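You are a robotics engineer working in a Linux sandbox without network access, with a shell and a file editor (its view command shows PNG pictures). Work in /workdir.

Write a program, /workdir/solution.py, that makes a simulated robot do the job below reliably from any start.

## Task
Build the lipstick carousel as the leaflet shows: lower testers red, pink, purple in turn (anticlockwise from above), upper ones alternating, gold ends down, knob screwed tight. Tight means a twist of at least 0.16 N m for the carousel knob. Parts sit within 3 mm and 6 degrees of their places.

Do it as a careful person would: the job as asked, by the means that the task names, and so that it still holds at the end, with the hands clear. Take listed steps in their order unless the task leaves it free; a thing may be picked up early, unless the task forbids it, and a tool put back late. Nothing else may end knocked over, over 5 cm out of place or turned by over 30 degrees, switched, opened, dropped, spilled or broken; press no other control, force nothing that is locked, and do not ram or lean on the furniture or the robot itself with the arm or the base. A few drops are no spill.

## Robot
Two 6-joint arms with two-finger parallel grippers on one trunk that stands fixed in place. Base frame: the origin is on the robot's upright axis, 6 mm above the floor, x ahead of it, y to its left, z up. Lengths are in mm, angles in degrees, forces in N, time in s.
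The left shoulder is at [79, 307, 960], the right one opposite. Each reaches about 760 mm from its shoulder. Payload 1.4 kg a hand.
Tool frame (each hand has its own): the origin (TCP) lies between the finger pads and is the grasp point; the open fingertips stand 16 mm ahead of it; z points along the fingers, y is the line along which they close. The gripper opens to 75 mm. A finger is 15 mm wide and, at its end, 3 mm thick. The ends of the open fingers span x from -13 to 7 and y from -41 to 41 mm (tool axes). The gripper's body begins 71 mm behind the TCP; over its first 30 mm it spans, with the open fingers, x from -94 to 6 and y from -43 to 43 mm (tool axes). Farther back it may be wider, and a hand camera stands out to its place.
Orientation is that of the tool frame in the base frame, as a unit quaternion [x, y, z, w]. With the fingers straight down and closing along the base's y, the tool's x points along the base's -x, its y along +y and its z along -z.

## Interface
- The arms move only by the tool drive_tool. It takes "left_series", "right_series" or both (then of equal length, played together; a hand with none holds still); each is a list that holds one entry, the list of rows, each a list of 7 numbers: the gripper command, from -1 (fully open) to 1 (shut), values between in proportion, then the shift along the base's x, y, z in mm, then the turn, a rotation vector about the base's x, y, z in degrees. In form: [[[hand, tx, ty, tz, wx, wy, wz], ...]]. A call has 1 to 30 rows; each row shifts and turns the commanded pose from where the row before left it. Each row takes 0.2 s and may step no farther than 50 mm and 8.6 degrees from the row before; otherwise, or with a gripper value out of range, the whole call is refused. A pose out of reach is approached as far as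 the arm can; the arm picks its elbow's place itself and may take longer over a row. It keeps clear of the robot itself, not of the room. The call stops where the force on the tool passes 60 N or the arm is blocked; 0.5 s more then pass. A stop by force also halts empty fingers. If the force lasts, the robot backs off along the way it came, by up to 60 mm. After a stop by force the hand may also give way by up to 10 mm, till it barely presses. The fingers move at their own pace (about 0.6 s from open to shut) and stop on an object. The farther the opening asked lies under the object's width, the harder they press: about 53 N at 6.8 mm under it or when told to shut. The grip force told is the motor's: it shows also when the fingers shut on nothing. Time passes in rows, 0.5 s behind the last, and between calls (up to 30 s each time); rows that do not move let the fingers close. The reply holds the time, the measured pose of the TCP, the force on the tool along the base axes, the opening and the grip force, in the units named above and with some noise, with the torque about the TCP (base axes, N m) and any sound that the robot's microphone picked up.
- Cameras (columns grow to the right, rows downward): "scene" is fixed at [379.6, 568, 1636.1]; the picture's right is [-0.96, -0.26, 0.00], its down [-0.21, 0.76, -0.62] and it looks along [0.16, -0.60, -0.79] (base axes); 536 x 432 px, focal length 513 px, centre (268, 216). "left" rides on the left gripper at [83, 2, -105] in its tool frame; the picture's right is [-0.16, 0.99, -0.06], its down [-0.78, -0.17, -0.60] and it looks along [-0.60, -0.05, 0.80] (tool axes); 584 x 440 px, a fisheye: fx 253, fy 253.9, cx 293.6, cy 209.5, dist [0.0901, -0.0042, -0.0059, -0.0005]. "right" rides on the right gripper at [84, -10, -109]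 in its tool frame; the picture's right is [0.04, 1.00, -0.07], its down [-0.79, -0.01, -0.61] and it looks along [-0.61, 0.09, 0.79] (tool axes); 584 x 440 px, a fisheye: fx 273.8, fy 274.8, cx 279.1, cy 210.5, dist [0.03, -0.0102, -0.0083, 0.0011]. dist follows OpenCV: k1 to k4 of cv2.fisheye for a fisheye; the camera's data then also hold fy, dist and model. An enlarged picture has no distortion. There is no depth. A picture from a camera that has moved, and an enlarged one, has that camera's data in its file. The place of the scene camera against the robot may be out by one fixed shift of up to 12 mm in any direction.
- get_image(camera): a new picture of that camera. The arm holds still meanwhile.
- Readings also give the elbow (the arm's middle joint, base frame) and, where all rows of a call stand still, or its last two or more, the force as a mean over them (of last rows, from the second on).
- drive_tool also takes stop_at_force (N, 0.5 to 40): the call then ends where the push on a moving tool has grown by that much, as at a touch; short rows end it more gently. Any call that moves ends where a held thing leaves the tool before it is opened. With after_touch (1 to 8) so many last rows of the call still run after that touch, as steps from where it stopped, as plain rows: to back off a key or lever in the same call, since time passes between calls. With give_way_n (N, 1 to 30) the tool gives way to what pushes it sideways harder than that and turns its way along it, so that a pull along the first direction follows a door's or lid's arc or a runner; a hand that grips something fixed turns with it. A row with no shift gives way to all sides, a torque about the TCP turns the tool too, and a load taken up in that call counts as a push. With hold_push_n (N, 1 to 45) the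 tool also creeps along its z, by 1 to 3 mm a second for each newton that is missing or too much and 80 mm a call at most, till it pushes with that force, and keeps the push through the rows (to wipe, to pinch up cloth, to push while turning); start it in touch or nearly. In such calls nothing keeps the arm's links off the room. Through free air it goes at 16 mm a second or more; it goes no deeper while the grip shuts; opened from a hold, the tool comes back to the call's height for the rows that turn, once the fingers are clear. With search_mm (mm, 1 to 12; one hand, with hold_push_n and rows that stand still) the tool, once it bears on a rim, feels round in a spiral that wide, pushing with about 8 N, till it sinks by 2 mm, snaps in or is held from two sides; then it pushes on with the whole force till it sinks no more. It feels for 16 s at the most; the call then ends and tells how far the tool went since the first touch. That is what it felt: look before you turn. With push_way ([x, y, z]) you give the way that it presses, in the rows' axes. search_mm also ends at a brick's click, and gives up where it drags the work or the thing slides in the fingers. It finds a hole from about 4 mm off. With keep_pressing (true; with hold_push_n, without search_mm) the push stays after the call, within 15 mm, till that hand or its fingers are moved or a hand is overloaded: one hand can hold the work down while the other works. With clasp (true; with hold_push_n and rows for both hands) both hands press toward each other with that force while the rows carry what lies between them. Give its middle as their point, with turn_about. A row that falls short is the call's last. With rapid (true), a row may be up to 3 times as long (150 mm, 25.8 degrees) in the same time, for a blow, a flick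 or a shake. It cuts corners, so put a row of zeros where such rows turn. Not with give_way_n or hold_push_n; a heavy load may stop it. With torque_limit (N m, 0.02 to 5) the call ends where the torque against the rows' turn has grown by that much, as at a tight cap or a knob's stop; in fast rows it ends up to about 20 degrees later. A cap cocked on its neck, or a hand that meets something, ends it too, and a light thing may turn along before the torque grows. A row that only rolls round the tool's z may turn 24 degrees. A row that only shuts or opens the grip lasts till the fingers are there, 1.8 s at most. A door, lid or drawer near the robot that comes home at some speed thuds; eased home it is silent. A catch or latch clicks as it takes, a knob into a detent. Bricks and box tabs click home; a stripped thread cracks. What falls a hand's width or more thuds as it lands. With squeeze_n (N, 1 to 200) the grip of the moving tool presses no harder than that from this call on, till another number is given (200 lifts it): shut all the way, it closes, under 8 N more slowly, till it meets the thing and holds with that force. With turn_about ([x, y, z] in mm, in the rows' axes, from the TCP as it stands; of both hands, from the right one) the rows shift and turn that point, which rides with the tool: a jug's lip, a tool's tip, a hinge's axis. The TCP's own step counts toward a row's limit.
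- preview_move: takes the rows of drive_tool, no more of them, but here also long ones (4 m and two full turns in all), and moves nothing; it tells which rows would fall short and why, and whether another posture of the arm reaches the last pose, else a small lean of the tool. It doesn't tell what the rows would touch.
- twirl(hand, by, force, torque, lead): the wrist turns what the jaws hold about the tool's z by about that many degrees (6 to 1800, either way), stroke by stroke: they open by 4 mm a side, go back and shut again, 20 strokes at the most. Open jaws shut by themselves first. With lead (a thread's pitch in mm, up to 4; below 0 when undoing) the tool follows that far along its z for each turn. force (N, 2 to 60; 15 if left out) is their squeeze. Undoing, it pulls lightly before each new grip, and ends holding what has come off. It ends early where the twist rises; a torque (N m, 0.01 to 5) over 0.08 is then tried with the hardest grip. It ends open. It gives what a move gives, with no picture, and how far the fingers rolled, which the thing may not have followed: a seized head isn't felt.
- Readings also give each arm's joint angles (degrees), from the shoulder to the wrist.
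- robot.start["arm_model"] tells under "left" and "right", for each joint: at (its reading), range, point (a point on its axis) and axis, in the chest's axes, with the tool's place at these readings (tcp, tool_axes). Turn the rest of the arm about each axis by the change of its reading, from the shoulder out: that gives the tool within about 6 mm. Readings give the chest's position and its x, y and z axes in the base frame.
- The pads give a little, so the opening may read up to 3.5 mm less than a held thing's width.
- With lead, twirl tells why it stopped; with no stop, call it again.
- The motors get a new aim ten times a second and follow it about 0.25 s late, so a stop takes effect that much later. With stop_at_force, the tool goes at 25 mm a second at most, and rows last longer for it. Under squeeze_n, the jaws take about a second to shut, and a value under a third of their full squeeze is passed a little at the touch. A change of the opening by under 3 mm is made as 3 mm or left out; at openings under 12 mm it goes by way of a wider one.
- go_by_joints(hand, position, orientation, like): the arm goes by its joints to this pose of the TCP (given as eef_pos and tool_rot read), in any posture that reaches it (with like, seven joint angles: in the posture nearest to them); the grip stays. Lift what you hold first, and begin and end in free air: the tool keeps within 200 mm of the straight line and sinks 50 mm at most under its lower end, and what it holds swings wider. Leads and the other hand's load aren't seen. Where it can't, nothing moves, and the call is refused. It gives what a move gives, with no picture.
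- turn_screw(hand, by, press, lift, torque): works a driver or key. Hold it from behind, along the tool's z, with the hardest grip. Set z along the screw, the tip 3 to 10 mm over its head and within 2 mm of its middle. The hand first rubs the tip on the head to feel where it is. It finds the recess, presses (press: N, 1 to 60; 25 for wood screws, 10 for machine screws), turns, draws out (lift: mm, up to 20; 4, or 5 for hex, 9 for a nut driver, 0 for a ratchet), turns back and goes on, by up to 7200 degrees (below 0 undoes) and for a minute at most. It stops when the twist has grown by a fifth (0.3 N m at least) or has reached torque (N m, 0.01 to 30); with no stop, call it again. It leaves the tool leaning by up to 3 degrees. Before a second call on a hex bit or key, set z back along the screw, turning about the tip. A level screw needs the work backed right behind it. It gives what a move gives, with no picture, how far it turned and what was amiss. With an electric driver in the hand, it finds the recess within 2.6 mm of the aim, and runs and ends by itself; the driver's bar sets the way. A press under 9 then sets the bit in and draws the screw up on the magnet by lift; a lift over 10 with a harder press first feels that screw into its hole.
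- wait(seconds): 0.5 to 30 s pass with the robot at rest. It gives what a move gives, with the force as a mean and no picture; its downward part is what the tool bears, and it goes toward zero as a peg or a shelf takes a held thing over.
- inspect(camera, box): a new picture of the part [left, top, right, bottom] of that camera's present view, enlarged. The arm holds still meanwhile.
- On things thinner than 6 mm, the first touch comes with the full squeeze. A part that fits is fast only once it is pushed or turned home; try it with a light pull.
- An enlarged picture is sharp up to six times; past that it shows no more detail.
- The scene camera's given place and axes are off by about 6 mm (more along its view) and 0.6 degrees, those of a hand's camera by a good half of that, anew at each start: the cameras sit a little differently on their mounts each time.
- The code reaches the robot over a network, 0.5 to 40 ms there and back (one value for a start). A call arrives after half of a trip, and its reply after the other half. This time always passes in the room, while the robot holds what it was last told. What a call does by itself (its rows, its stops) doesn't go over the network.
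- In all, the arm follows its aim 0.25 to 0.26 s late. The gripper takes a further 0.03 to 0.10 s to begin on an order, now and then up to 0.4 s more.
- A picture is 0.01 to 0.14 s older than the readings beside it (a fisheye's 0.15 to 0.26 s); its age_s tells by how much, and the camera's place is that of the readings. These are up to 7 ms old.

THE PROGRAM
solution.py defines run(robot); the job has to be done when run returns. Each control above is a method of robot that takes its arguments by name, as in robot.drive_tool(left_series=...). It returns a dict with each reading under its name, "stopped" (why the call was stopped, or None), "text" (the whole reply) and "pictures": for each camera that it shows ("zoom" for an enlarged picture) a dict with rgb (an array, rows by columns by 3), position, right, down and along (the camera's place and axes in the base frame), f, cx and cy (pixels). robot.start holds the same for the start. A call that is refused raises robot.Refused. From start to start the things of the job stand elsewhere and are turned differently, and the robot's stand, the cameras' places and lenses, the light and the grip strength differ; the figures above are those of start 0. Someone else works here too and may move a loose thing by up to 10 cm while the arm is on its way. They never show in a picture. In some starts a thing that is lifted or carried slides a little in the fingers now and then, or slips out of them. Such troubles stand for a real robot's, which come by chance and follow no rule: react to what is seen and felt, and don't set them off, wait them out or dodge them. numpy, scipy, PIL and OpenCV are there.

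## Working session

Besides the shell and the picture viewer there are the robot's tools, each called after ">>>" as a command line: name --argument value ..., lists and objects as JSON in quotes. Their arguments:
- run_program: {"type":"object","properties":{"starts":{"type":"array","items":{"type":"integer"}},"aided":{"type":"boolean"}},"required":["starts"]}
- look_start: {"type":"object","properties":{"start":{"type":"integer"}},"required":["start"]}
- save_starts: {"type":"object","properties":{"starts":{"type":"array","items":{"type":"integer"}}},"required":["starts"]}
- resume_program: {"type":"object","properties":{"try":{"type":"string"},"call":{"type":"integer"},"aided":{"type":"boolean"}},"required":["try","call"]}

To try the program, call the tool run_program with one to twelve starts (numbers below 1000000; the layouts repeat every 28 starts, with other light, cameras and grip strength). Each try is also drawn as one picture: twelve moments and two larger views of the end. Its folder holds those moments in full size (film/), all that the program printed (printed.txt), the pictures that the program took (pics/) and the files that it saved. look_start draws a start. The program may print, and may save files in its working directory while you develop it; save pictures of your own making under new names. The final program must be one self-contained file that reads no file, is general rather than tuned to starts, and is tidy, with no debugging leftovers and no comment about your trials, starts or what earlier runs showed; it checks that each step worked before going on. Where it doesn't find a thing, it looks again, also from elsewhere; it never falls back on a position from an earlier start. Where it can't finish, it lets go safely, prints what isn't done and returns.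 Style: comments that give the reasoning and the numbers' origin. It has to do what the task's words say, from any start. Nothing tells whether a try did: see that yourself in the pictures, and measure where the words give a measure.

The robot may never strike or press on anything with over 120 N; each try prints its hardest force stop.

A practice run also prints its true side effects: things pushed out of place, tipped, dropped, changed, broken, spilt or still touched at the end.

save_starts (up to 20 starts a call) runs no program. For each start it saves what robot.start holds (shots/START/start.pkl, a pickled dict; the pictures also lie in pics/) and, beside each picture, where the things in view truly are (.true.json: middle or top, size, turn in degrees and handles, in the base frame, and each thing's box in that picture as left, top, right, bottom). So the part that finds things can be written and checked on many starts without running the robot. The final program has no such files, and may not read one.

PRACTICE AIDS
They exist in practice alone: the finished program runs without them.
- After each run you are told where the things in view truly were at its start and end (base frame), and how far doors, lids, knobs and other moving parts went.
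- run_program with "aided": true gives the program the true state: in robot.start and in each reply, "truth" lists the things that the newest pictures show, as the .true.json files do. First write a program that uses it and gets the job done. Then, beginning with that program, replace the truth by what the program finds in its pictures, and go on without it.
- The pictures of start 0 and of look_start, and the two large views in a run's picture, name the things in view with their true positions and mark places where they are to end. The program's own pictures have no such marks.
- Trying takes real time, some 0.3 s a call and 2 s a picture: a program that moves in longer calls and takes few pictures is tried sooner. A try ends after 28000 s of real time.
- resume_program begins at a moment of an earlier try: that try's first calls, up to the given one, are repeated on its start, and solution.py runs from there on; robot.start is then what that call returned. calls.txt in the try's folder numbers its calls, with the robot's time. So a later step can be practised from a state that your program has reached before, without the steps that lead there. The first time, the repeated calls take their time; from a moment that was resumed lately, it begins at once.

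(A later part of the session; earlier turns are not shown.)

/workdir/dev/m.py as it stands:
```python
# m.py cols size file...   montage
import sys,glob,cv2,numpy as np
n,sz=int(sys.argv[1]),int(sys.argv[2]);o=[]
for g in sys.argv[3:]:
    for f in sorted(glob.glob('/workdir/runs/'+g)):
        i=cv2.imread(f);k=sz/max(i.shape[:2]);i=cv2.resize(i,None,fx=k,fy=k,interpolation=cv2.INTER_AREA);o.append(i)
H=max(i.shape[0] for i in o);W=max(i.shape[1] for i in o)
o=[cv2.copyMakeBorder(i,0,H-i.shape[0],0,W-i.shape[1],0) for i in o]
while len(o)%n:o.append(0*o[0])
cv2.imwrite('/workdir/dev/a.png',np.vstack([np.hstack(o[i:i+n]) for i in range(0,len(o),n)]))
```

```bash
cd /workdir; grep -n "DROP\|TROUBLE\|again\|candidate knob\|closer\|TRUTH knob\|waist\|set down\| ends" runs/040_start127/log.txt | awk -F: '$1>0' | tail -120 | cut -c1-200
```

```text
1410:644: TROUBLE the held thing left the tool
1442:692:   candidate knob [671.60 -164.82 756.55] 0.01 0.83 0.83
1514:692: again drum ([713.70 -58.81 765.56] [1.00 0.02 0.03] None)
1517:692: waist drum [713.70 -58.81 765.56] [1.00 0.02 0.03] 5.82 right <[704.5 -60.8 773.8] h1.2 t50.0> False
1569:714: set down drum <[ 440.9 -410.2  774.1] h-97.5 t43.9> 5
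1571:715: TROUBLE the right arm stopped: stopped in row 5 (right hand): the held thing left the tool; the commanded pose is now the measured one
1603:764:   candidate knob [673.46 -165.29 756.30] 0.01 0.80 0.80
1674:764: again drum ([628.20 11.99 765.98] [-0.02 1.00 0.00] None)
1675:764: waist drum [628.20 11.99 765.98] [-0.02 1.00 0.00] 4.46 left <[625.5  29.  776.9] h91.3 t-25.0> False
1715:782: set down drum <[555.  300.5 791. ] h0.0 t57.1> 3
1738:797: DROP drum 5 [581.96 205.43 854.39]
1739:797: TROUBLE the held thing left the tool
1771:845:   candidate knob [672.30 -163.63 756.20] 0.01 0.80 0.80
1774:845: again drum ([560.59 256.77 768.65] [-0.00 0.00 1.00] None)
1830:873:  ends 0.90 0.72
1834:875:  ends 0.91 0.65
1839:877:  ends 0.92 0.64
1844:879:  ends 0.92 0.66
1851:883: DROP knob 7 [612.44 -48.44 904.05]
1852:883: TROUBLE the held thing left the tool
1883:931:   candidate knob [610.06 -59.68 913.88] 0.02 0.17 0.17
1884:931:   candidate knob [537.96 -169.89 758.18] 0.02 0.63 0.63
1885:931:   candidate knob [586.28 -405.16 758.12] 0.03 0.79 0.42
1886:931:   candidate knob [466.02 -92.91 758.10] 0.02 0.40 0.40
1887:931:   candidate knob [570.16 -28.97 758.13] 0.01 0.00 0.00
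1888:931:   candidate knob [831.24 205.46 757.45] 0.01 0.26 0.26
1889:931:   candidate knob [341.17 -169.84 758.39] 0.01 0.28 0.28
1890:931:   candidate knob [536.85 -172.83 761.52] 0.01 0.61 0.61
1891:931:   candidate knob [584.40 -405.29 761.76] 0.04 0.79 0.36
1892:931:   candidate knob [464.55 -93.86 761.86] 0.01 0.37 0.37
1893:931:   candidate knob [551.96 -20.61 761.83] 0.01 0.16 0.16
1894:931:   candidate knob [828.88 205.79 761.30] 0.00 0.24 0.24
1895:931:   candidate knob [353.86 -170.32 761.58] 0.01 0.20 0.20
1896:931:   candidate knob [769.01 35.05 789.25] 0.03 0.12 0.12
1897:931:   candidate knob [571.84 -408.90 789.55] 0.02 0.50 0.44
1898:931:   candidate knob [507.28 -170.32 791.22] 0.01 0.38 0.38
1899:931:   candidate knob [786.56 234.15 788.55] 0.00 0.33 0.33
1900:931:   candidate knob [523.26 108.64 790.90] 0.03 0.27 0.27
1901:931:   candidate knob [359.51 -176.60 790.02] 0.01 0.13 0.13
1902:931:   candidate knob [367.94 -192.80 789.33] 0.01 0.18 0.18
1903:931:   candidate knob [523.51 -81.71 789.45] 0.01 0.17 0.17
1904:931:   candidate knob [621.39 101.90 789.56] 0.01 0.07 0.07
1905:931:   candidate knob [633.15 -28.64 789.45] 0.00 0.05 0.05
1906:931:   candidate knob [556.99 155.01 789.35] 0.00 0.13 0.13
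1907:931:   candidate knob [745.58 354.51 788.93] 0.01 0.26 0.26
1908:931:   candidate knob [638.13 -79.79 789.63] 0.00 0.03 0.03
1909:931:   candidate knob [735.52 -103.68 789.79] 0.01 0.08 0.08
1910:931:   candidate knob [636.92 38.31 789.90] 0.00 0.06 0.06
1911:931:   candidate knob [568.11 -125.27 789.57] 0.01 0.08 0.08
1912:931:   candidate knob [392.69 -193.49 886.06] 0.01 0.17 0.17
1913:931:   candidate knob [491.00 -333.90 885.96] 0.00 0.16 0.16
1914:931:   candidate knob [455.51 -182.81 886.02] 0.01 0.23 0.23
1915:931:   candidate knob [454.63 -30.50 885.13] 0.01 0.16 0.16
1916:931:   candidate knob [460.79 120.96 885.49] 0.02 0.19 0.19
1917:931:   candidate knob [484.05 -421.67 886.52] 0.01 0.21 0.21
1918:931:   candidate knob [520.02 -434.94 885.27] 0.03 0.36 0.36
1919:931:   candidate knob [604.78 -4.34 884.47] 0.01 0.09 0.09
1920:931:   candidate knob [441.63 -139.81 885.32] 0.02 0.22 0.22
1921:931:   candidate knob [450.19 -285.54 885.84] 0.04 0.13 0.13
1922:931:   candidate knob [458.53 -72.12 886.12] 0.02 0.19 0.19
1923:931:   candidate knob [463.55 -372.48 887.10] 0.01 0.16 0.16
1924:931:   candidate knob [531.79 -57.83 886.42] 0.00 0.05 0.05
1925:931:   candidate knob [411.69 82.94 885.96] 0.01 0.23 0.23
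1926:931:   candidate knob [623.30 -43.82 886.01] 0.02 0.26 0.26
1927:931:   candidate knob [406.08 -37.27 886.29] 0.00 0.27 0.27
1928:931:   candidate knob [632.46 83.53 885.89] 0.02 0.20 0.20
1929:931:   candidate knob [528.99 -378.90 884.80] 0.01 0.24 0.24
1930:931:   candidate knob [506.00 -188.00 885.82] 0.00 0.00 0.00
1931:931:   candidate knob [538.15 -169.48 755.46] 73.13 0.63 0.00
1932:931:   candidate knob [587.40 -405.50 757.67] 65.79 0.76 0.00
1933:931:   candidate knob [559.90 74.66 758.44] 72.11 0.31 0.00
1934:931:   candidate knob [534.58 -171.61 761.40] 93.22 0.66 0.61
1935:931:   candidate knob [583.66 -405.69 764.40] 57.50 0.75 0.00
1936:931:   candidate knob [558.02 74.27 761.13] 68.10 0.31 0.00
1937:931:   candidate knob [764.08 29.83 794.44] 88.19 0.42 0.39
1938:931:   candidate knob [574.65 -405.14 782.09] 71.71 0.62 0.00
1939:931:   candidate knob [518.79 -172.44 789.44] 92.47 0.32 0.29
1940:931:   candidate knob [398.40 -184.40 885.18] 79.87 0.24 0.00
1941:931:   candidate knob [496.93 -328.62 891.97] 113.67 0.17 0.00
1942:931:   candidate knob [449.11 -176.35 884.39] 87.22 0.20 0.18
1943:931:   candidate knob [537.45 -158.98 747.36] 160.27 0.50 0.00
1944:931:   candidate knob [589.80 -405.94 751.95] 160.16 0.71 0.00
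1945:931:   candidate knob [453.97 -172.22 735.39] 151.35 0.32 0.00
1946:931:   candidate knob [537.24 -160.19 748.96] 161.00 0.51 0.00
1947:931:   candidate knob [589.43 -405.95 752.52] 161.08 0.70 0.00
1948:931:   candidate knob [455.64 -135.74 753.09] 176.80 0.39 0.36
1949:931:   candidate knob [537.58 -172.79 759.98] 160.11 0.64 0.00
1950:931:   candidate knob [581.74 -405.84 764.51] 160.01 0.74 0.00
1951:931:   candidate knob [527.69 70.40 771.52] 170.52 0.00 0.00
1952:931:   candidate knob [502.00 56.00 863.54] 180.00 0.00 0.00
1953:931:   candidate knob [490.87 -18.64 859.33] 162.83 0.33 0.00
1954:931:   candidate knob [567.59 28.30 869.21] 164.98 0.16 0.00
1955:931: again knob ([537.96 -169.89 758.18] [-0.00 -0.00 1.00] None)
1959:935:  ends 0.51 0.45
1961:935: TROUBLE the knob is not seen where it should be
1992:982:   candidate knob [538.37 -169.97 757.91] 0.03 0.60 0.60
2001:989:  ends 0.53 0.50
2003:989: TROUBLE the knob is not seen where it should be
2034:1036:   candidate knob [537.70 -170.12 758.56] 0.03 0.64 0.64
2043:1043:  ends 0.59 0.51
2047:1045:  ends 0.54 0.47
2049:1045: TROUBLE the knob is not seen where it should be
2080:1092:   candidate knob [535.63 -173.00 762.48] 0.01 0.58 0.58
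2089:1099:  ends 0.58 0.51
2093:1101:  ends 0.76 0.53
2098:1103:  ends 0.00 0.00
2100:1103: TROUBLE the knob is not seen where it should be
2131:1150:   candidate knob [538.34 -171.04 756.43] 0.00 0.62 0.62
2140:1157:  ends 0.57 0.49
2145:1160:  ends 0.59 0.58
2149:1162:  ends 0.55 0.50
2155:1164: TROUBLE the right arm stopped: stopped in row 7 (right hand): the held thing left the tool; the commanded pose is now the measured one
2186:1212:   candidate knob [535.42 -183.67 788.11] 0.02 0.26 0.26
2187:1212:   candidate knob [536.28 -156.96 757.32] 0.06 0.75 0.75
2188:1212: again knob ([536.28 -156.96 757.32] [0.00 0.00 1.00] None)
2192:1216:  ends 0.76 0.85
2198:1219:  ends 0.90 0.76
2202:1221:  ends 0.92 0.63
2209:1225: TROUBLE there is no room to set the knob down
2215:1229: TROUBLE the knob cannot be fitted as it is held
```

```bash
cd /workdir; sed -n '1955,1961p;2138,2156p;2188,2216p' runs/040_start127/log.txt | cut -c1-220; python dev/m.py 4 400 'runs/040_start127/d_0935*' 'runs/040_start127/d_1101*' 'runs/040_start127/d_1160*' 'runs/040_start127/d_1216*' 'runs/040_start127/d_1219*'  'runs/040_start127/d_1225*' 'runs/040_start118/d_0*held*' 
```

```text
931: again knob ([537.96 -169.89 758.18] [-0.00 -0.00 1.00] None)
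931: plan knob [537.96 -169.89 747.04] 4.56 right <[ 530.8 -168.8  767.9] h-8.7 t52.0>
932:   move left 12 <[413.2 213.1 981. ] h-64.8 t41.7> miss [0.08 -0.26 0.18 -0.44 -0.06 -0.13] F [-0.60 -0.10 0.60] op 74.90
934:   move right 23 <[ 495.2 -163.5  795.6] h-8.8 t51.9> miss [-0.03 0.07 0.03 -0.31 -0.06 -0.08] F [-0.70 -0.30 1.10] op 43.90
935:  ends 0.51 0.45
935:    find knob 0.39 0.51 0.83 0.51
935: TROUBLE the knob is not seen where it should be
1154: plan knob [538.34 -171.04 745.29] 5.72 right <[ 533.  -170.2  767.1] h-8.9 t45.0>
1156:   move right 16 <[ 501.1 -166.2  797.6] h-9.0 t44.9> miss [0.05 -0.15 -0.08 0.06 -0.11 0.02] F [-0.10 -1.40 0.20] op 43.90
1157:  ends 0.57 0.49
1157:    find knob 0.48 0.52 0.85 0.57
1157:    meas ((knob [12.21 0.60 2.62 0.00 0.05 -0.00])) (0.51) [-0.00 -0.00 -0.00 0.00 0.00 -0.00]
1157: plan knob [550.55 -170.45 747.91] 5.72 right <[ 545.3 -169.6  769.8] h-9.2 t45.0>
1159:   move right 3 <[ 513.7 -164.3  800.1] h-8.8 t45.0> miss [0.07 -0.14 -0.23 0.51 0.34 0.25] F [-0.30 0.00 -0.40] op 43.90
1160:  ends 0.59 0.58
1160:    find knob 0.50 0.55 0.90 0.59
1160:    meas ((knob [-3.67 -0.90 0.11 -0.01 -0.01 0.00])) (0.55) [0.00 0.00 -0.00 0.00 0.00 0.00]
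1161:   move right 4 <[ 540.8 -170.5  768.7] h-9.5 t44.8> miss [-0.07 -0.12 0.03 -0.17 -0.20 -0.36] F [-1.30 -0.50 0.20] op 43.90
1162:  ends 0.55 0.50
1162:    find knob 0.42 0.64 0.81 0.55
1162:    meas ((knob [0.54 0.72 -0.50 0.02 0.01 0.00])) (0.63) [-0.00 -0.00 0.00 -0.00 -0.00 -0.00]
1162:  grip miss [1.25 0.93 0.64]
1163:  gripped 30.70 30.39
1164: STOP right stopped in row 7 (right hand): the held thing left the tool; the commanded pose is now the measured one <[ 541.4 -171.3  799.6] h-9.0 t44.7> [1.90 1.20 -1.10]
1164: TROUBLE the right arm stopped: stopped in row 7 (right hand): the held thing left the tool; the commanded pose is now the measured one
1164: CHECKPOINT 1756.00
1212: again knob ([536.28 -156.96 757.32] [0.00 0.00 1.00] None)
1212: plan knob [536.27 -156.97 746.18] 3.66 right <[ 531.4 -154.8  768. ] h-23.3 t45.0>
1213:   move left 12 <[415.3 213.1 980.9] h-64.6 t41.8> miss [-0.09 -0.09 -0.09 0.33 -0.39 -0.51] F [0.50 -0.40 0.00] op 74.90
1215:   move right 24 <[ 498.5 -143.2  795.7] h-23.2 t44.6> miss [-0.08 -0.14 -0.69 0.28 0.07 -0.13] F [0.20 -0.30 1.00] op 44.70
1216:  ends 0.76 0.85
1216:    find knob 0.79 0.86 0.97 0.85
1216:    meas ((knob [0.15 0.61 -0.65 0.55 0.84 -0.00])) (0.86) [0.00 -0.00 0.00 -0.00 -0.00 -0.00]
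1216: plan knob [536.44 -156.35 767.81] -20.00 None None
1216: plan knob [536.10 -156.15 745.53] 0.16 right <[ 531.5 -154.2  767.4] h-23.2 t45.0>
1218:   move right 3 <[ 503.1 -140.8  800.1] h-23.2 t45.0> miss [0.09 0.00 0.22 -0.11 0.04 -0.18] F [-0.50 0.30 0.00] op 44.70
1219:  ends 0.90 0.76
1219:    find knob 0.87 0.87 0.99 0.90
1219:    meas ((knob [-0.10 -0.28 0.18 0.01 0.12 0.00])) (0.88) [0.00 0.00 -0.00 0.00 0.00 0.00]
1220:   move right 5 <[ 530.9 -153.5  767.4] h-23.1 t45.4> miss [-0.19 0.09 -0.46 0.72 -0.20 0.02] F [-1.10 -0.50 1.10] op 44.70
1221:  ends 0.92 0.63
1221:    find knob 0.88 0.91 0.99 0.92
1221:    meas ((knob [-0.26 0.48 -0.54 -0.72 -1.92 -0.00])) (0.88) [-0.00 -0.00 0.00 -0.00 -0.00 -0.00]
1221:  grip miss [1.06 -0.39 -0.48]
1222:  gripped 29.60 30.39
1223:   move right 6 <[ 530.4 -152.5  793.7] h-22.5 t44.4> miss [-0.03 -0.42 0.29 -0.53 0.51 0.26] F [-1.20 -1.60 1.10] op 29.60
1225: held knob 0.85 [0.95 -0.45 -0.32 0.11 0.93 -0.00] None
1225: TROUBLE there is no room to set the knob down
1225: CHECKPOINT 1846.90
1226: stack 0.75 0.75 [-0.52 1.69 0.55 -0.10 0.07 -0.10]
1227:   move right 5 <[ 529.3 -152.2  817.1] h-22.6 t43.7> miss [-0.03 -0.37 0.68 -1.18 0.17 -0.22] F [-3.00 -2.10 -0.70] op 29.60
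1229: held knob 0.86 [0.18 -0.06 -0.05 -0.12 0.08 -0.06] None
1229: put knob None
1229: TROUBLE the knob cannot be fitted as it is held
1230:   move left 12 <[ 339.3  308.8 1031.6] h-20.1 t10.4> miss [-0.24 0.51 -0.14 0.11 -0.03 -0.15] F [-0.50 -0.20 -0.70] op 74.90Traceback (most recent call last):
  File "/workdir/dev/m.py", line 7, in <module>
    H=max(i.shape[0] for i in o);W=max(i.shape[1] for i in o)
ValueError: max() iterable argument is empty
```

View /workdir/dev/a.png

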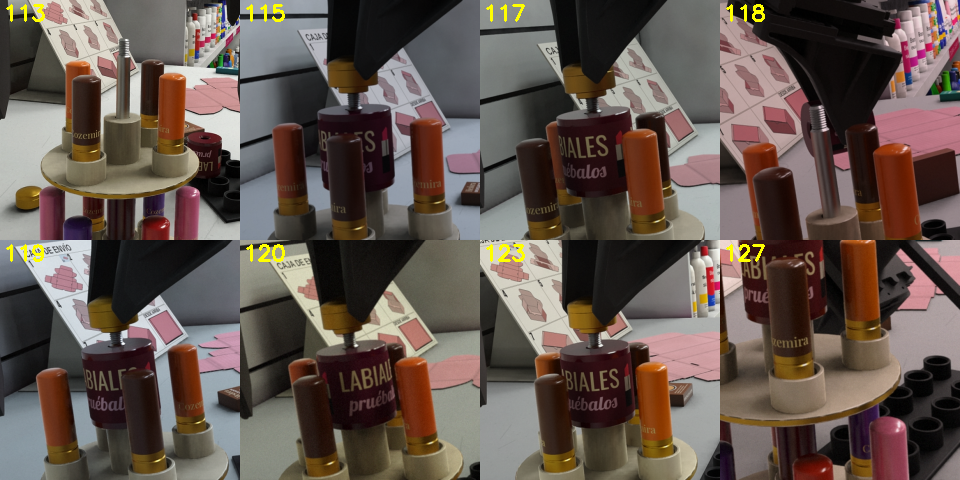

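```bash
cd /workdir; cat dev/m.py; ls runs/040_start127/d_09* runs/040_start127/d_1* | head -30; cd runs; python ../dev/m.py 4 400 '040_start127/d_0935*' '040_start127/d_1101*' '040_start127/d_1160*' '040_start127/d_1216*' '040_start127/d_1219*'  '040_start127/d_1225*' '040_start118/d_0*held*' 
```

```text
# m.py cols size file...   montage
import sys,glob,cv2,numpy as np
n,sz=int(sys.argv[1]),int(sys.argv[2]);o=[]
for g in sys.argv[3:]:
    for f in sorted(glob.glob('/workdir/runs/'+g)):
        i=cv2.imread(f);k=sz/max(i.shape[:2]);i=cv2.resize(i,None,fx=k,fy=k,interpolation=cv2.INTER_AREA);o.append(i)
H=max(i.shape[0] for i in o);W=max(i.shape[1] for i in o)
o=[cv2.copyMakeBorder(i,0,H-i.shape[0],0,W-i.shape[1],0) for i in o]
while len(o)%n:o.append(0*o[0])
cv2.imwrite('/workdir/dev/a.png',np.vstack([np.hstack(o[i:i+n]) for i in range(0,len(o),n)]))
runs/040_start127/d_0935_0_lost_knob.jpg
runs/040_start127/d_0986_0_small_plate.jpg
runs/040_start127/d_0986_1_small_plate.jpg
runs/040_start127/d_0989_0_lost_knob.jpg
runs/040_start127/d_1040_0_small_plate.jpg
runs/040_start127/d_1040_1_small_plate.jpg
runs/040_start127/d_1043_0_knob.jpg
runs/040_start127/d_1045_0_lost_knob.jpg
runs/040_start127/d_1096_0_small_plate.jpg
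runs/040_start127/d_1096_1_small_plate.jpg
runs/040_start127/d_1099_0_knob.jpg
runs/040_start127/d_1101_0_knob.jpg
runs/040_start127/d_1103_0_lost_knob.jpg
runs/040_start127/d_1154_0_small_plate.jpg
runs/040_start127/d_1154_1_small_plate.jpg
runs/040_start127/d_1157_0_knob.jpg
runs/040_start127/d_1160_0_knob.jpg
runs/040_start127/d_1162_0_knob.jpg
runs/040_start127/d_1216_0_knob.jpg
runs/040_start127/d_1219_0_knob.jpg
runs/040_start127/d_1221_0_knob.jpg
runs/040_start127/d_1225_0_held.jpg
runs/040_start127/d_1225_1_held.jpg
runs/040_start127/d_1229_0_held.jpg
runs/040_start127/d_1229_1_held.jpg
```

View /workdir/dev/a.png

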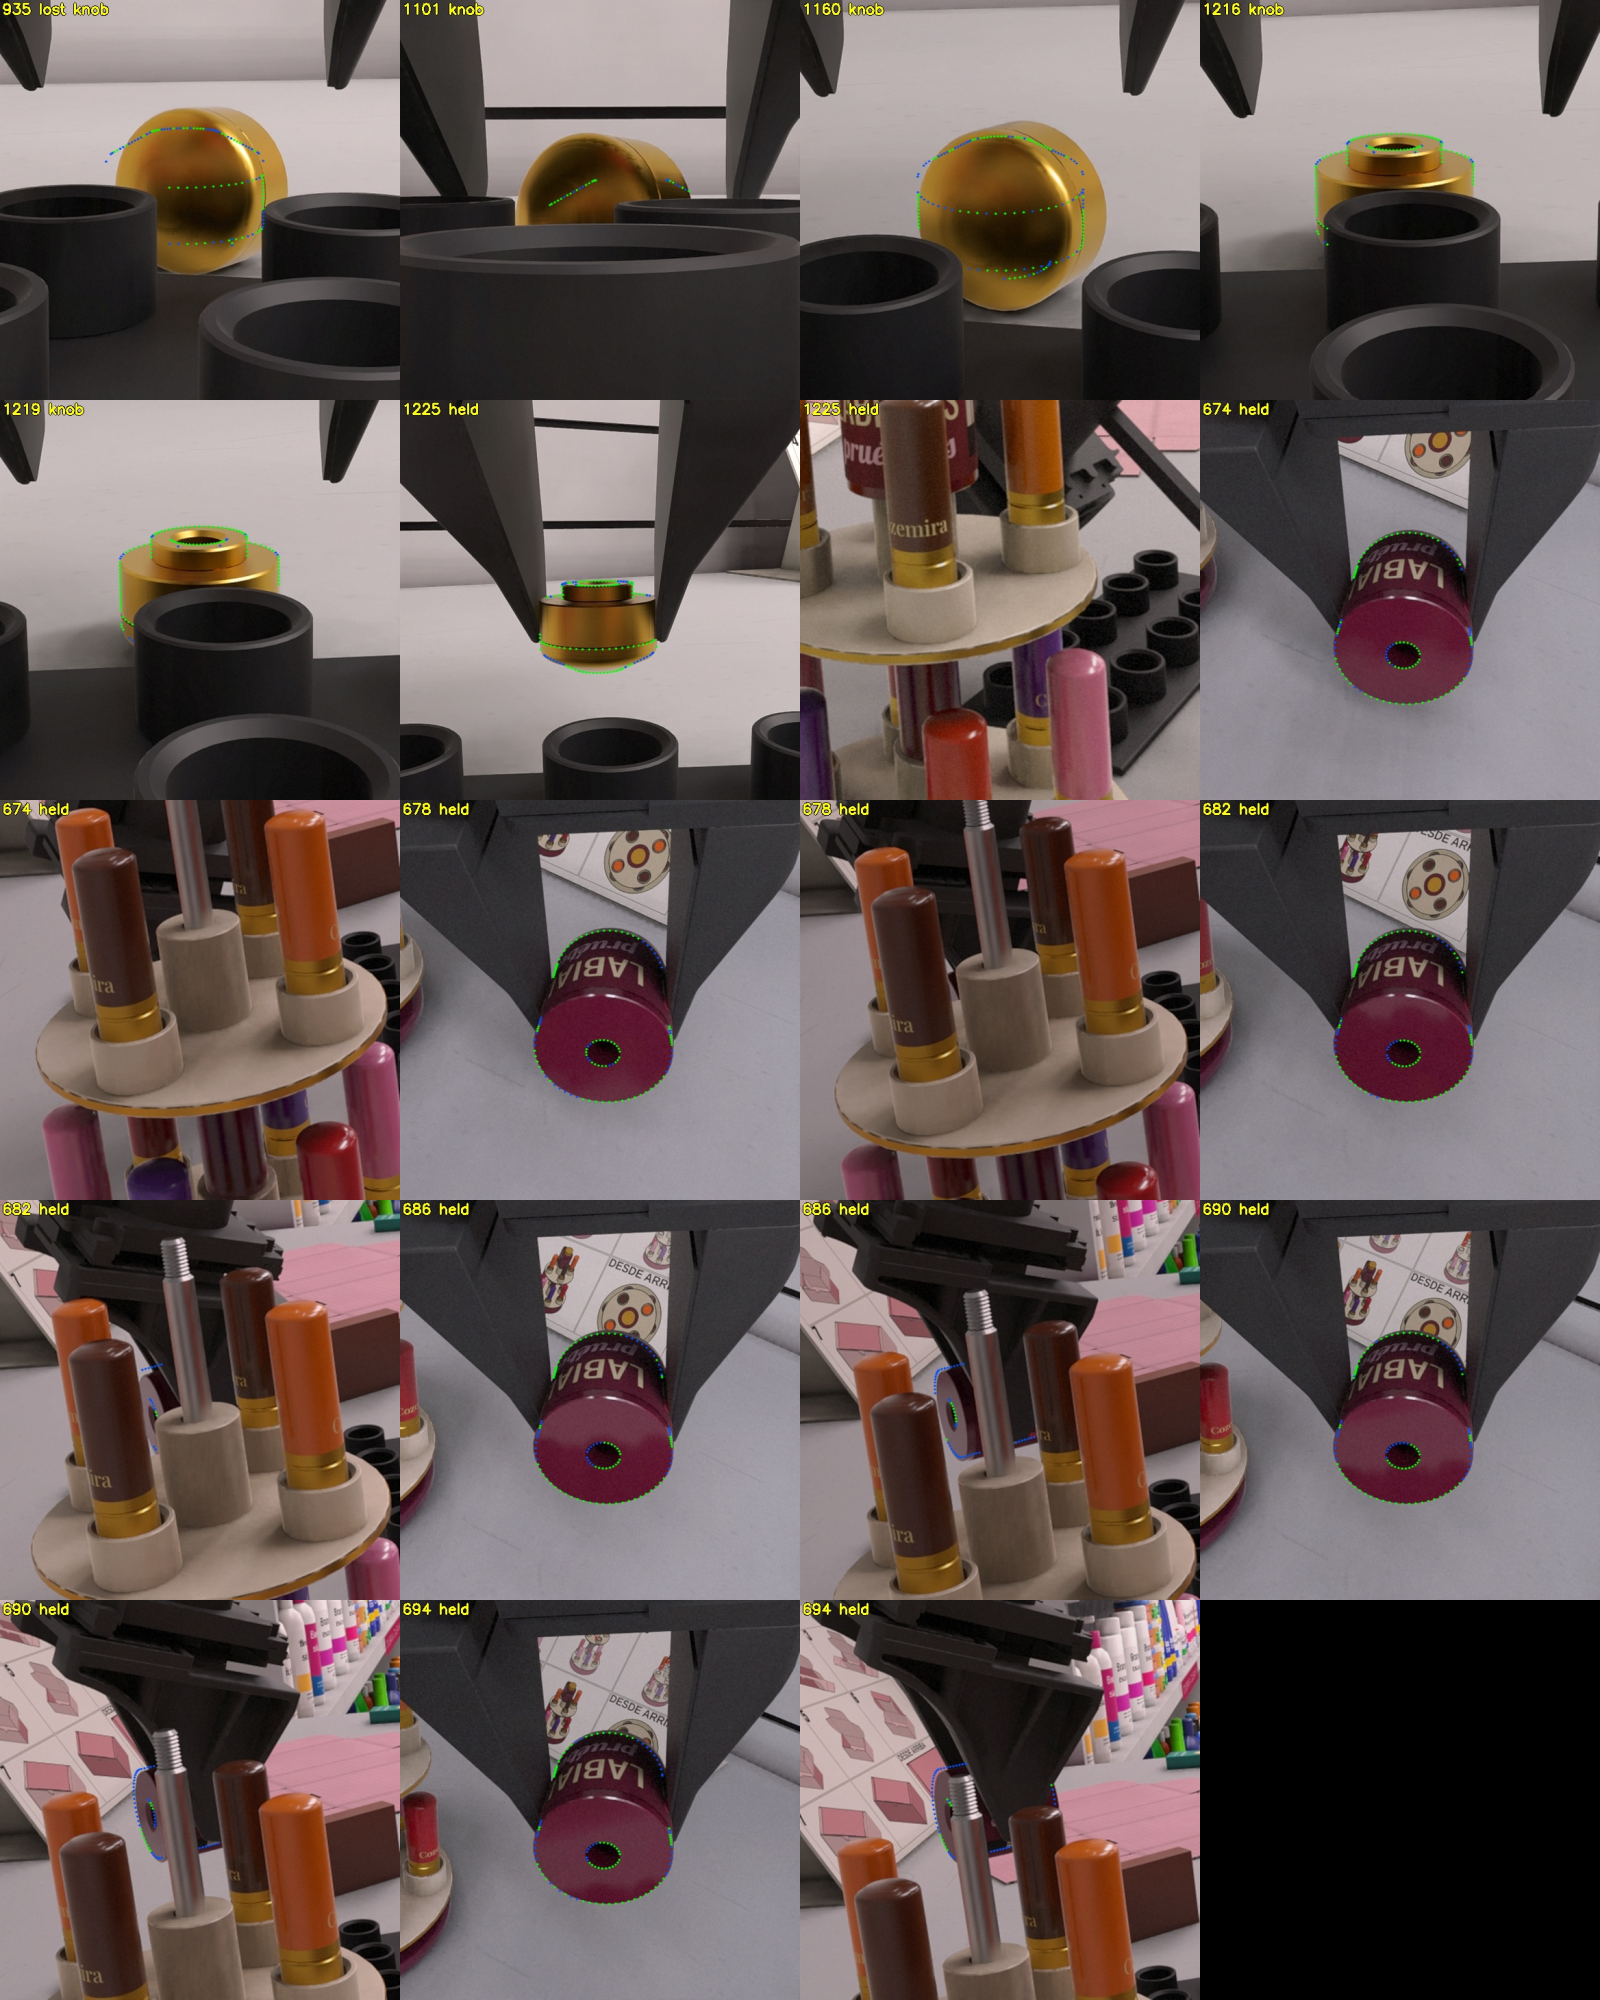

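```bash
cd /workdir; for d in runs/040_*; do echo "== $d"; grep "lettering\|TRUTH drum\|DROP drum\|set down drum\|waist drum" $d/log.txt | awk '/lettering/{printf "%s%s ", $1,$3} /TRUTH/{for(i=1;i<=NF;i++) if($i=="tilt") printf "(t%s/%d) ", $(i+1), $NF} /DROP|set down|waist/{printf "\n%s %s\n", $1,$2}'; echo; done; cat dev/lib.py dev/rec.py dev/replay.py | head -120
```

```text
== runs/040_start113
773:0.20 (t0/0) 775:0.20 (t0/0) 
779: DROP
(t0/0) 831:0.24 (t0/0) 833:0.24 (t0/0) 
837: DROP
(t180/97) 
888: waist
892:-0.00 (t180/93) 945:0.00 998:0.01 
1048: waist
1051:-0.04 1104:0.00 (t180/92) 1157:0.01 
== runs/040_start115
573:0.21 (t0/0) 575:0.20 (t0/0) 577:0.20 (t0/0) 579:0.21 (t0/0) 
583: DROP
(t0/0) 635:0.20 (t0/0) 637:0.22 (t0/0) 
641: DROP
(t0/0) 693:0.20 (t0/0) 695:0.21 (t0/0) (t1/0) (t0/0) (t0/0) (t2/1) (t2/2) (t0/0) (t0/0) (t0/0) (t0/0) 
== runs/040_start117
606:0.23 (t0/0) 608:0.24 (t0/0) 610:0.23 (t0/0) 
614: DROP
(t90/97) 
662: waist
666:-0.01 (t90/96) 668:-0.01 (t90/95) 670:0.00 (t90/94) 672:0.00 (t90/93) 
676: set
683:0.00 (t180/0) 736:-0.19 (t180/180) 739:0.19 (t180/180) 741:0.18 (t180/180) 
745: set
751:0.16 (t90/90) 755:0.15 (t90/90) 757:0.16 (t90/90) 
761: DROP
(t90/89) 
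809: waist
813:0.22 (t90/89) 815:0.23 (t90/90) 817:0.23 (t90/90) 
821: set
826:0.24 (t90/89) 829:0.19 (t90/91) 831:0.21 (t90/92) (t3/2) (t0/0) (t0/0) (t0/0) (t1/0) (t1/1) (t0/0) (t0/0) (t0/0) (t0/0) (t0/0) 
== runs/040_start118
552:0.20 (t0/0) 554:0.21 (t0/0) 
558: DROP
(t90/85) 
606: waist
610:-0.05 (t90/88) 612:-0.12 (t90/89) 
663: waist
666:0.18 (t90/90) 668:0.21 (t90/89) 670:0.19 (t90/89) 
== runs/040_start119
603:0.21 (t0/0) 605:0.21 (t0/0) 
609: DROP
(t0/0) 661:0.24 (t0/0) 663:0.25 (t0/0) 665:0.24 (t0/0) 667:0.24 (t0/0) 
671: DROP
(t0/0) 723:0.21 (t0/0) 725:0.23 (t0/0) (t0/0) (t0/0) (t1/1) (t2/1) (t0/0) (t0/0) (t0/0) (t0/0) 
== runs/040_start120
653:0.22 (t0/0) 655:0.25 (t0/0) 657:0.24 (t0/0) 659:0.24 (t0/0) 
663: DROP
(t90/89) 
711: waist
716:0.27 (t90/89) 718:0.26 (t90/91) 
722: set
727:0.24 (t90/90) 731:0.24 (t90/90) 733:0.25 (t90/88) 735:0.24 (t90/88) 
739: DROP
(t90/89) 
787: waist
791:0.27 (t90/89) 793:0.30 (t90/90) 795:0.30 (t90/90) 
799: set
804:0.31 (t90/89) 807:0.16 (t90/90) 809:0.17 (t90/89) 811:0.16 (t90/89) (t2/1) (t0/0) (t1/1) (t1/1) (t0/0) (t0/0) (t0/0) (t0/0) (t0/0) (t0/0) (t0/0) (t0/0) (t0/0) 
== runs/040_start123
690:0.21 (t0/0) 692:0.21 (t0/0) 694:0.21 (t0/0) 
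698: DROP
(t0/0) 750:0.23 (t0/0) 752:0.23 (t0/0) 
756: DROP
(t0/0) 808:0.19 (t0/0) 810:0.21 (t0/0) (t1/0) (t0/0) (t0/0) (t1/1) (t0/0) (t0/0) (t0/0) (t0/0) (t0/0) (t0/0) (t0/0) 
== runs/040_start127
634:0.18 (t0/0) 636:0.19 (t0/0) 638:0.19 (t0/0) 640:0.19 (t0/0) 
644: DROP
(t90/88) 
692: waist
696:0.02 (t90/90) 698:-0.01 (t90/89) 700:0.00 (t90/91) 702:0.01 (t90/91) 704:-0.00 (t90/90) 706:0.00 (t90/91) 708:0.01 (t90/90) 710:0.00 (t90/90) 
714: set
(t90/89) 
764: waist
768:0.17 (t90/90) 770:0.17 (t90/89) 772:0.18 (t90/88) 774:0.18 (t90/88) 776:0.18 (t90/88) 778:0.18 (t90/88) 
782: set
788:0.21 (t0/0) 791:0.19 (t0/0) 793:0.20 (t0/0) 
797: DROP
(t0/0) 849:0.21 (t0/0) 851:0.21 (t0/0) (t0/0) (t0/0) (t1/1) (t0/0) 
import os
os.environ['OPENBLAS_NUM_THREADS']='1'
import glob,os,sys
_src=''.join(open(f).read() for f in sorted(glob.glob('/workdir/src/[0-9]*.py'))+['/workdir/dev/hooks.py'])
if open('/workdir/dev/_all.py').read()!=_src:
    _t='/workdir/dev/_all%d'%os.getpid();open(_t,'w').write(_src);os.replace(_t,'/workdir/dev/_all.py')
from _all import *
import _all as S
import pickle,json,time
np.set_printoptions(precision=2,suppress=True,linewidth=160)
def truth(s):
    T={}
    for c in('scene','left','right'):
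        for t in json.load(open(f'/workdir/shots/{s}/pics/000_{c}.true.json'))['things']:
            T[(t['name'],tuple(t['centre']))]=t
    return list(T.values())
def mont(ims,n,path='/workdir/dev/a.png',sz=None):
    H=max(i.shape[0] for i in ims);W=max(i.shape[1] for i in ims);o=[]
    for i in ims:
        c=np.zeros((H,W,3),np.uint8);c[:i.shape[0],:i.shape[1]]=i
        if sz: c=cv2.resize(c,(sz,sz*H//W),interpolation=cv2.INTER_AREA)
        o.append(c)
    while len(o)%n:o.append(np.zeros_like(o[0]))
    cv2.imwrite(path,np.vstack([np.hstack(o[i:i+n]) for i in range(0,len(o),n)]))
def rd_of(l,play=0):
    a=l['cam'];r=l['r'];return Reading(Pose(r[a+'_eef_pos'],Rotation.from_quat(r[a+'_tool_rot']).as_matrix()),np.array(r[a+'_joint angles'])[JOINTS],play,r[a+'_opening'])
def cam_of(p): return Pose(p['position'],turn(turn_of(np.c_[p['right'],p['down'],p['along']])))
def load(run,most=99):
    L=[]
    for n in sorted(glob.glob(glob.glob(f'/workdir/runs/{run}')[0]+'/rec*.pkl'))[:most]:
        f=open(n,'rb')
        while True:
            try:L.append(pickle.load(f))
            except Exception:break
    return L[0],L[1:]
def survey_views(run,n=None):
    "rebuild the views of a recorded run"
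    st,L=load(run,1 if n==18 else 99)
    class R: start=st
    rb=R();B=Bench(rb);V=[]
    for name,k,r in L:
        if name=='inspect':
            if k['camera']=='scene': continue
            rb.inspect=lambda **k:r;a=getattr(B,k['camera']);V.append(a.look(a.camera.out([[0,0,1]])))
            if len(V)==n:break
        elif name!='get_image':
            for a in B.arms:a.read(r)
    return st,B,V
KN={'carousel foot':'foot','thrust ring':'ring','large carousel plate':'large plate','small carousel plate':'small plate','spacer tube':'spacer','sign drum':'drum','carousel knob':'knob'}
def tname(t): return KN.get(t['name'],t['name'].replace('lipstick ',''))
def compare(B,T,quiet=False):
    P=[];Q=[];miss=[]
    for t in T:
        c=[p for p in B.parts if str(p)==tname(t) and norm(p.middle-t['centre'])<32]
        if c:P.append(c[0].middle);Q.append(t['centre'])
        else: miss.append((tname(t),t['centre']))
    P=np.array(P);Q=np.array(Q);p=P-P.mean(0);q=Q-Q.mean(0);R=Rotation.align_vectors(p,q)[0];q=R.apply(q);k=(p*q).sum()/(q*q).sum()
    return f"shift {P.mean(0)-Q.mean(0)} turn {R.as_rotvec(degrees=True)} stretch {k:.4f} res {(p-k*q).std(0)} MISS {miss}"
def measures(run):
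    "recorded measure() calls, rebuilt with the present classes"
    T,out=pickle.load(open('/tmp/m_%s.pkl'%run,'rb'))
    for e in out:
        parts=[]
        for d in e['parts']:
            p=Part(d['kind'],Pose(*d['pose']),d['scale'],d['colour']);p.sunk=d['sunk'];parts.append(p)
        views=[]
        for d in e['views']:
            v=View(d['pic'],Pose(*d['pose']),d['gains'],[HandAt(HandShape(Pose(*m)),Pose(*p),o) for m,p,o in d['hands']]);v.spread=d['spread'];views.append(v)
        B={}
        for i,(p,steps) in e['beliefs'].items():
            b=Belief(Pose(*p),1,1);b.steps=steps;B[parts[i]]=b
        yield e,views,B,parts


# ---------------- development recorder (not in the final program) ----------------
import pickle as _pk, time as _tm, traceback as _tb
np.set_printoptions(precision=2, suppress=True, linewidth=170)
class _Rec:
    def __init__(s, robot):
        s._r = robot; s.start = robot.start; s.Refused = robot.Refused; s.n = 0; s.truth = None
        s.f = open('rec.pkl', 'wb'); _pk.dump(dict(robot.start), s.f); s.last = robot.start
    def __getattr__(s, name):
        fn = getattr(s._r, name)
        def call(**k):
            r = fn(**k); s.n += 1
            if name not in ('inspect','get_image'): s.last = r
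            else: s.truth = r.get('truth')
            if 'heard' in r['text']: note('HEARD', r['text'].split('heard')[1][:60].strip(), {k: v for k, v in r.items() if 'hear' in k or 'sound' in k})
            _pk.dump((name, k, dict(r)), s.f); s.f.flush()
            if s.f.tell() > 35e6: s.f = open('rec_%04d.pkl' % s.n, 'wb')
            return r
        return call
_run = run
def run(robot):
    global REC
    _LOG[0] = open('log.txt', 'w'); REC = _Rec(robot); t = _tm.time(); c = _tm.process_time()
    try: _run(REC)
    except Exception: note(_tb.format_exc()); print(_tb.format_exc().strip().split('\n')[-1])
    import resource; print('real %.0f cpu %.0f MB %d' % (_tm.time() - t, _tm.process_time() - c, resource.getrusage(0).ru_maxrss / 1000))
"""replay.py RUN : runs the run's own solution on its record, saves each measure() call as plain data"""
import os,sys,pickle,tempfile,numpy as np
os.environ['OPENBLAS_NUM_THREADS']='1'
run=sys.argv[1];d='/workdir/runs/'+run
f=open(d+'/rec.pkl','rb');st=pickle.load(f)
class End(BaseException):pass
class R:
    start=st;n=0
    class Refused(Exception):pass
    def __getattr__(s,name):
        def call(**k):
            try:nm,kk,r=pickle.load(f)
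            except Exception: raise End
            assert nm==name,(nm,name,R.n);R.n+=1;return r
        return call
G={'__name__':'sol'};exec(compile(open(d+'/solution.py').read(),'sol','exec'),G);G['_LOG'][0]=False
out=[];m=G['measure'];pp=lambda p:(p.p.copy(),p.R.copy())
pt=lambda p:dict(kind=p.kind,colour=p.colour,pose=pp(p.pose),sunk=p.sunk,scale=p.scale)
def measure(views,beliefs,others,*a,**k):
    e=dict(n=R.n,parts=[pt(p) for p in others],beliefs={others.index(p):(pp(b.pose),b.steps) for p,b in beliefs.items()},
      views=[dict(pic=dict(rgb=v.rgb,f=v.f,cx=v.centre[0]+.5,cy=v.centre[1]+.5),pose=pp(v.expected),gains=v.gains.copy(),spread=v.spread,side=v.arm.side,
```

```bash
cd /workdir; python dev/m.py 4 330 '040_start117/d_0666*' '040_start117/d_0670*' '040_start117/d_0683*' '040_start118/d_0610*' '040_start118/d_0612*' '040_start127/d_0696*' '040_start127/d_0700*' '040_start113/d_0892*'; grep -h "find drum\|lettering" runs/040_start117/log.txt | grep "^66\|^67\|^68" | head -12;  grep -h "find drum" runs/040_start127/log.txt | grep "^69\|^70" | head -4; grep -h "find drum" runs/040_start113/log.txt | tail -6;  grep -h "find drum" runs/040_start118/log.txt | tail -6
```

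```text
666:  lettering -0.01
666:    find drum 0.89 0.82 0.87 0.87
668:  lettering -0.01
668:    find drum 0.85 0.75 0.81 0.82
670:  lettering 0.00
670:    find drum 0.87 0.82 0.81 0.85
672:  lettering 0.00
672:    find drum 0.82 0.81 0.80 0.82
683:  lettering 0.00
683:    find drum 0.06 0.07 0.70 0.11
696:    find drum 0.87 0.74 0.80 0.82
698:    find drum 0.95 0.86 0.86 0.91
700:    find drum 0.88 0.88 0.57 0.81
702:    find drum 0.89 0.80 0.82 0.85
892:    find drum 0.45 0.44 0.69 0.51
945:    find drum 0.20 0.25 0.89 0.31
998:    find drum 0.22 0.24 0.74 0.31
1051:    find drum 0.30 0.26 0.61 0.35
1104:    find drum 0.22 0.35 0.89 0.35
1157:    find drum 0.30 0.29 0.87 0.39
554:    find drum 0.85 0.80 0.75 0.82
610:    find drum 0.85 0.72 0.82 0.81
612:    find drum 0.89 0.70 1.00 0.86
666:    find drum 0.90 0.68 0.87 0.84
668:    find drum 0.89 0.71 0.75 0.81
670:    find drum 0.86 0.69 0.81 0.81
```

View /workdir/dev/a.png

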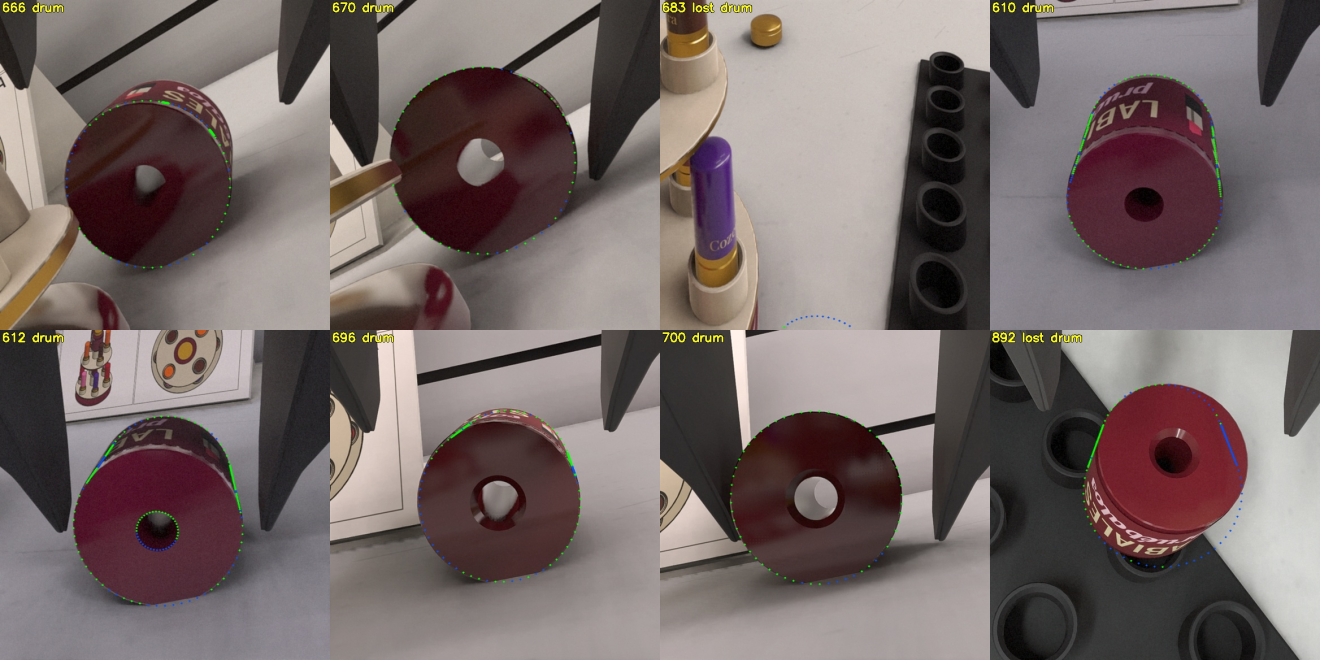

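```bash
cd /workdir; ls -t dev/*.py | head; cat dev/rr.py | head -50; cat dev/t55.py | head -50; ls runs/040_start115 | grep -v "^d_\|^ck_"; cat dev/ed.py
```

```text
dev/x_drop2.py
dev/_all.py
dev/t55.py
dev/t51.py
dev/t54.py
dev/drums.py
dev/t53.py
dev/t52.py
dev/t50.py
dev/t43.py
from lib import *
st,L=load(sys.argv[1]);a,b=int(sys.argv[2]),int(sys.argv[3]);names=sys.argv[4:]
for n in range(a,b+1):
    name,k,r=L[n-1];side=k.get('camera') or k.get('hand') or ('left' if 'left_series' in k else 'right')
    if name=='inspect': print(n,'look',side,end=' ')
    else: print(n,name[:5],side,len(k.get(side+'_series',[[]])[0]),r['clock'],r[side+'_eef_pos'],'F',r[side+'_ft_force'],'T',r[side+'_torque'],'op',r[side+'_opening'],r[side+'_grasp_force'],r['stopped'] or '',{q:r[q] for q in r if 'sound' in q or 'hear' in q} or '',end=' ')
    print([(tname(t),t['centre'],t['tilt'],t['yaw']) for t in r.get('truth',[]) if any(x in t['name'] for x in names)])
from lib import *
o=[]
for s in range(28):
    c=json.load(open(f'/workdir/shots/{s}/pics/000_right.json'));im=cv2.imread(f'/workdir/shots/{s}/pics/000_right.png');T=truth(s)
    z=min(t['centre'][2] for t in T if 'ring' in t['name'])-4.5
    X,Y=np.meshgrid(np.arange(750,280,-2.7),np.arange(-100,-720,-2.7),indexing='ij');P=np.dstack([X,Y,z+0*X])-c['position']
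    l=P@np.c_[c['right'],c['down'],c['along']];a=np.arctan2(norm(l[...,:2]),l[...,2]).clip(0,1.4);a=a*(1+sum(k*a**(2*i+2) for i,k in enumerate(c['dist'])))
    px=np.float32(unit(l[...,:2])*a[...,None]*[c['f'],c['fy']]+[c['cx'],c['cy']])
    c=json.load(open(f'/workdir/shots/{s}/pics/000_scene.json'));im=cv2.imread(f'/workdir/shots/{s}/pics/000_scene.png');l=(np.dstack([X,Y,z+0*X])-c['position'])@np.c_[c['right'],c['down'],c['along']]
    break
for d in sorted(glob.glob('/workdir/runs/03[56]*')):
    f=sorted(glob.glob(d+'/ck_*.pkl'),key=lambda s:int(s.split('_')[-1][:-4]))[0];b=restore(f).bench
    st,B,V=survey_views(d[14:],18)
    for a,k in zip(B.arms,b.arms): a.kin.errors,a.seen_mount=k.kin.errors,k.seen_mount
    B.place_views(V)
    X,Y=np.meshgrid(np.arange(750,280,-2.2),np.arange(-40,-700,-2.2),indexing='ij');P=np.dstack([X,Y,b.table+0*X]);A=[]
    for v in V:
        px=v.project(P);c=v.pick(v.rgb,px);c[~v.covers(px)|(c.max(-1)<45)]=np.nan;A.append(c)
    im=np.ascontiguousarray(np.uint8(np.nan_to_num(np.nanmedian(A,0)))[...,::-1])
    H=b.ground.points;H=np.vstack([H,H+[10,-140]]);cv2.polylines(im,[cv2.convexHull(np.int32(np.c_[(-40-H[:,1])/2.2,(750-H[:,0])/2.2]))],True,(0,255,0))
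    for p in b.clutter: cv2.circle(im,(int((-40-p[1])/2.2),int((750-p[0])/2.2)),1,(255,255,0) if p[2]<b.table+20 else (0,255,255))
    o.append(im)
mont(o,4)
calls.txt
film
film.png
log.txt
pics
printed.txt
rec.pkl
rec_0068.pkl
rec_0146.pkl
rec_0225.pkl
rec_0293.pkl
rec_0373.pkl
rec_0447.pkl
rec_0531.pkl
rec_0610.pkl
rec_0693.pkl
rec_0769.pkl
rec_0858.pkl
solution.py
import glob
def sub(name,*pairs):
    p=glob.glob('/workdir/src/%s*.py'%name)[0] if not name.startswith('/') else name
    s=open(p).read()
    for a,b in zip(pairs[::2],pairs[1::2]):
        assert s.count(a)>=1,('missing',a)
        s=s.replace(a,b)
    open(p,'w').write(s)
def cut(name,a,b,new):
    p=glob.glob('/workdir/src/%s*.py'%name)[0];s=open(p).read();i=s.index(a);j=s.index(b,i+1) if b else len(s)
    open(p,'w').write(s[:i]+new+s[j:])
```

```bash
cd /workdir; for d in runs/040_*; do echo "== $d"; grep "TRUTH spacer\|DROP spacer\|set down spacer\|waist spacer" $d/log.txt | awk '/TRUTH/{for(i=1;i<=NF;i++) if($i=="tilt") printf "%s(t%s/%d) ", $1,$(i+1), $NF} /DROP|set down|waist/{printf "\n%s %s\n", $1,$2}'; echo; done | cut -c1-250; df -h /workdir | tail -1
```

```text
== runs/040_start113
432:(t0/0) 434:(t0/0) 
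438: DROP
486:(t90/87) 538:(t90/88) 
542: waist
546:(t90/88) 548:(t90/89) 
552: set
558:(t90/88) 561:(t90/89) 563:(t90/89) 568:(t1/1) 571:(t0/0) 574:(t0/0) 577:(t1/0) 580:(t0/0) 583:(t1/0) 589:(t0/0) 
== runs/040_start115
298:(t0/0) 300:(t0/0) 302:(t0/0) 
306: DROP
354:(t0/0) 358:(t0/0) 360:(t0/0) 365:(t0/0) 368:(t0/0) 371:(t1/0) 374:(t2/1) 380:(t0/0) 
== runs/040_start117
323:(t0/0) 325:(t0/0) 
329: DROP
377:(t0/0) 381:(t0/0) 383:(t0/0) 388:(t0/0) 391:(t0/0) 394:(t0/0) 397:(t2/1) 403:(t0/0) 
== runs/040_start118
275:(t0/0) 277:(t0/0) 279:(t0/0) 
283: DROP
331:(t90/90) 335:(t90/90) 337:(t90/89) 339:(t90/88) 345:(t1/1) 348:(t0/0) 351:(t1/1) 354:(t2/1) 361:(t0/0) 
== runs/040_start119
322:(t0/0) 324:(t0/0) 
328: DROP
376:(t0/0) 380:(t0/0) 382:(t0/0) 384:(t0/0) 386:(t0/0) 391:(t1/0) 394:(t1/0) 397:(t0/0) 400:(t0/0) 403:(t1/1) 406:(t2/2) 412:(t0/0) 
== runs/040_start120
295:(t0/0) 297:(t0/0) 
301: DROP
349:(t90/90) 
349: waist
353:(t90/99) 402:(t90/90) 
406: waist
409:(t90/91) 411:(t90/91) 
415: set
420:(t90/90) 
420: waist
423:(t90/90) 425:(t90/89) 427:(t90/88) 
431: set
437:(t90/89) 440:(t90/93) 442:(t90/89) 444:(t90/89) 450:(t2/1) 453:(t0/0) 456:(t1/1) 462:(t0/0) 
== runs/040_start123
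391:(t0/0) 393:(t0/0) 395:(t0/0) 397:(t0/0) 
401: DROP
449:(t90/88) 
449: waist
453:(t90/85) 455:(t90/89) 457:(t90/89) 459:(t90/89) 461:(t90/89) 
465: set
470:(t90/85) 474:(t90/87) 476:(t90/88) 482:(t178/2) 485:(t180/0) 488:(t179/1) 491:(t180/0) 494:(t179/1) 497:(t178/1) 505:(t180/0) 
== runs/040_start127
290:(t0/0) 292:(t0/0) 294:(t0/0) 
298: DROP
346:(t90/88) 396:(t90/91) 
400: waist
403:(t90/89) 405:(t90/90) 
409: set
414:(t90/89) 417:(t90/87) 419:(t90/90) 425:(t179/0) 428:(t179/0) 431:(t178/1) 434:(t178/1) 440:(t180/0) 
/dev/vda        252G   40G   42G  49% /
```

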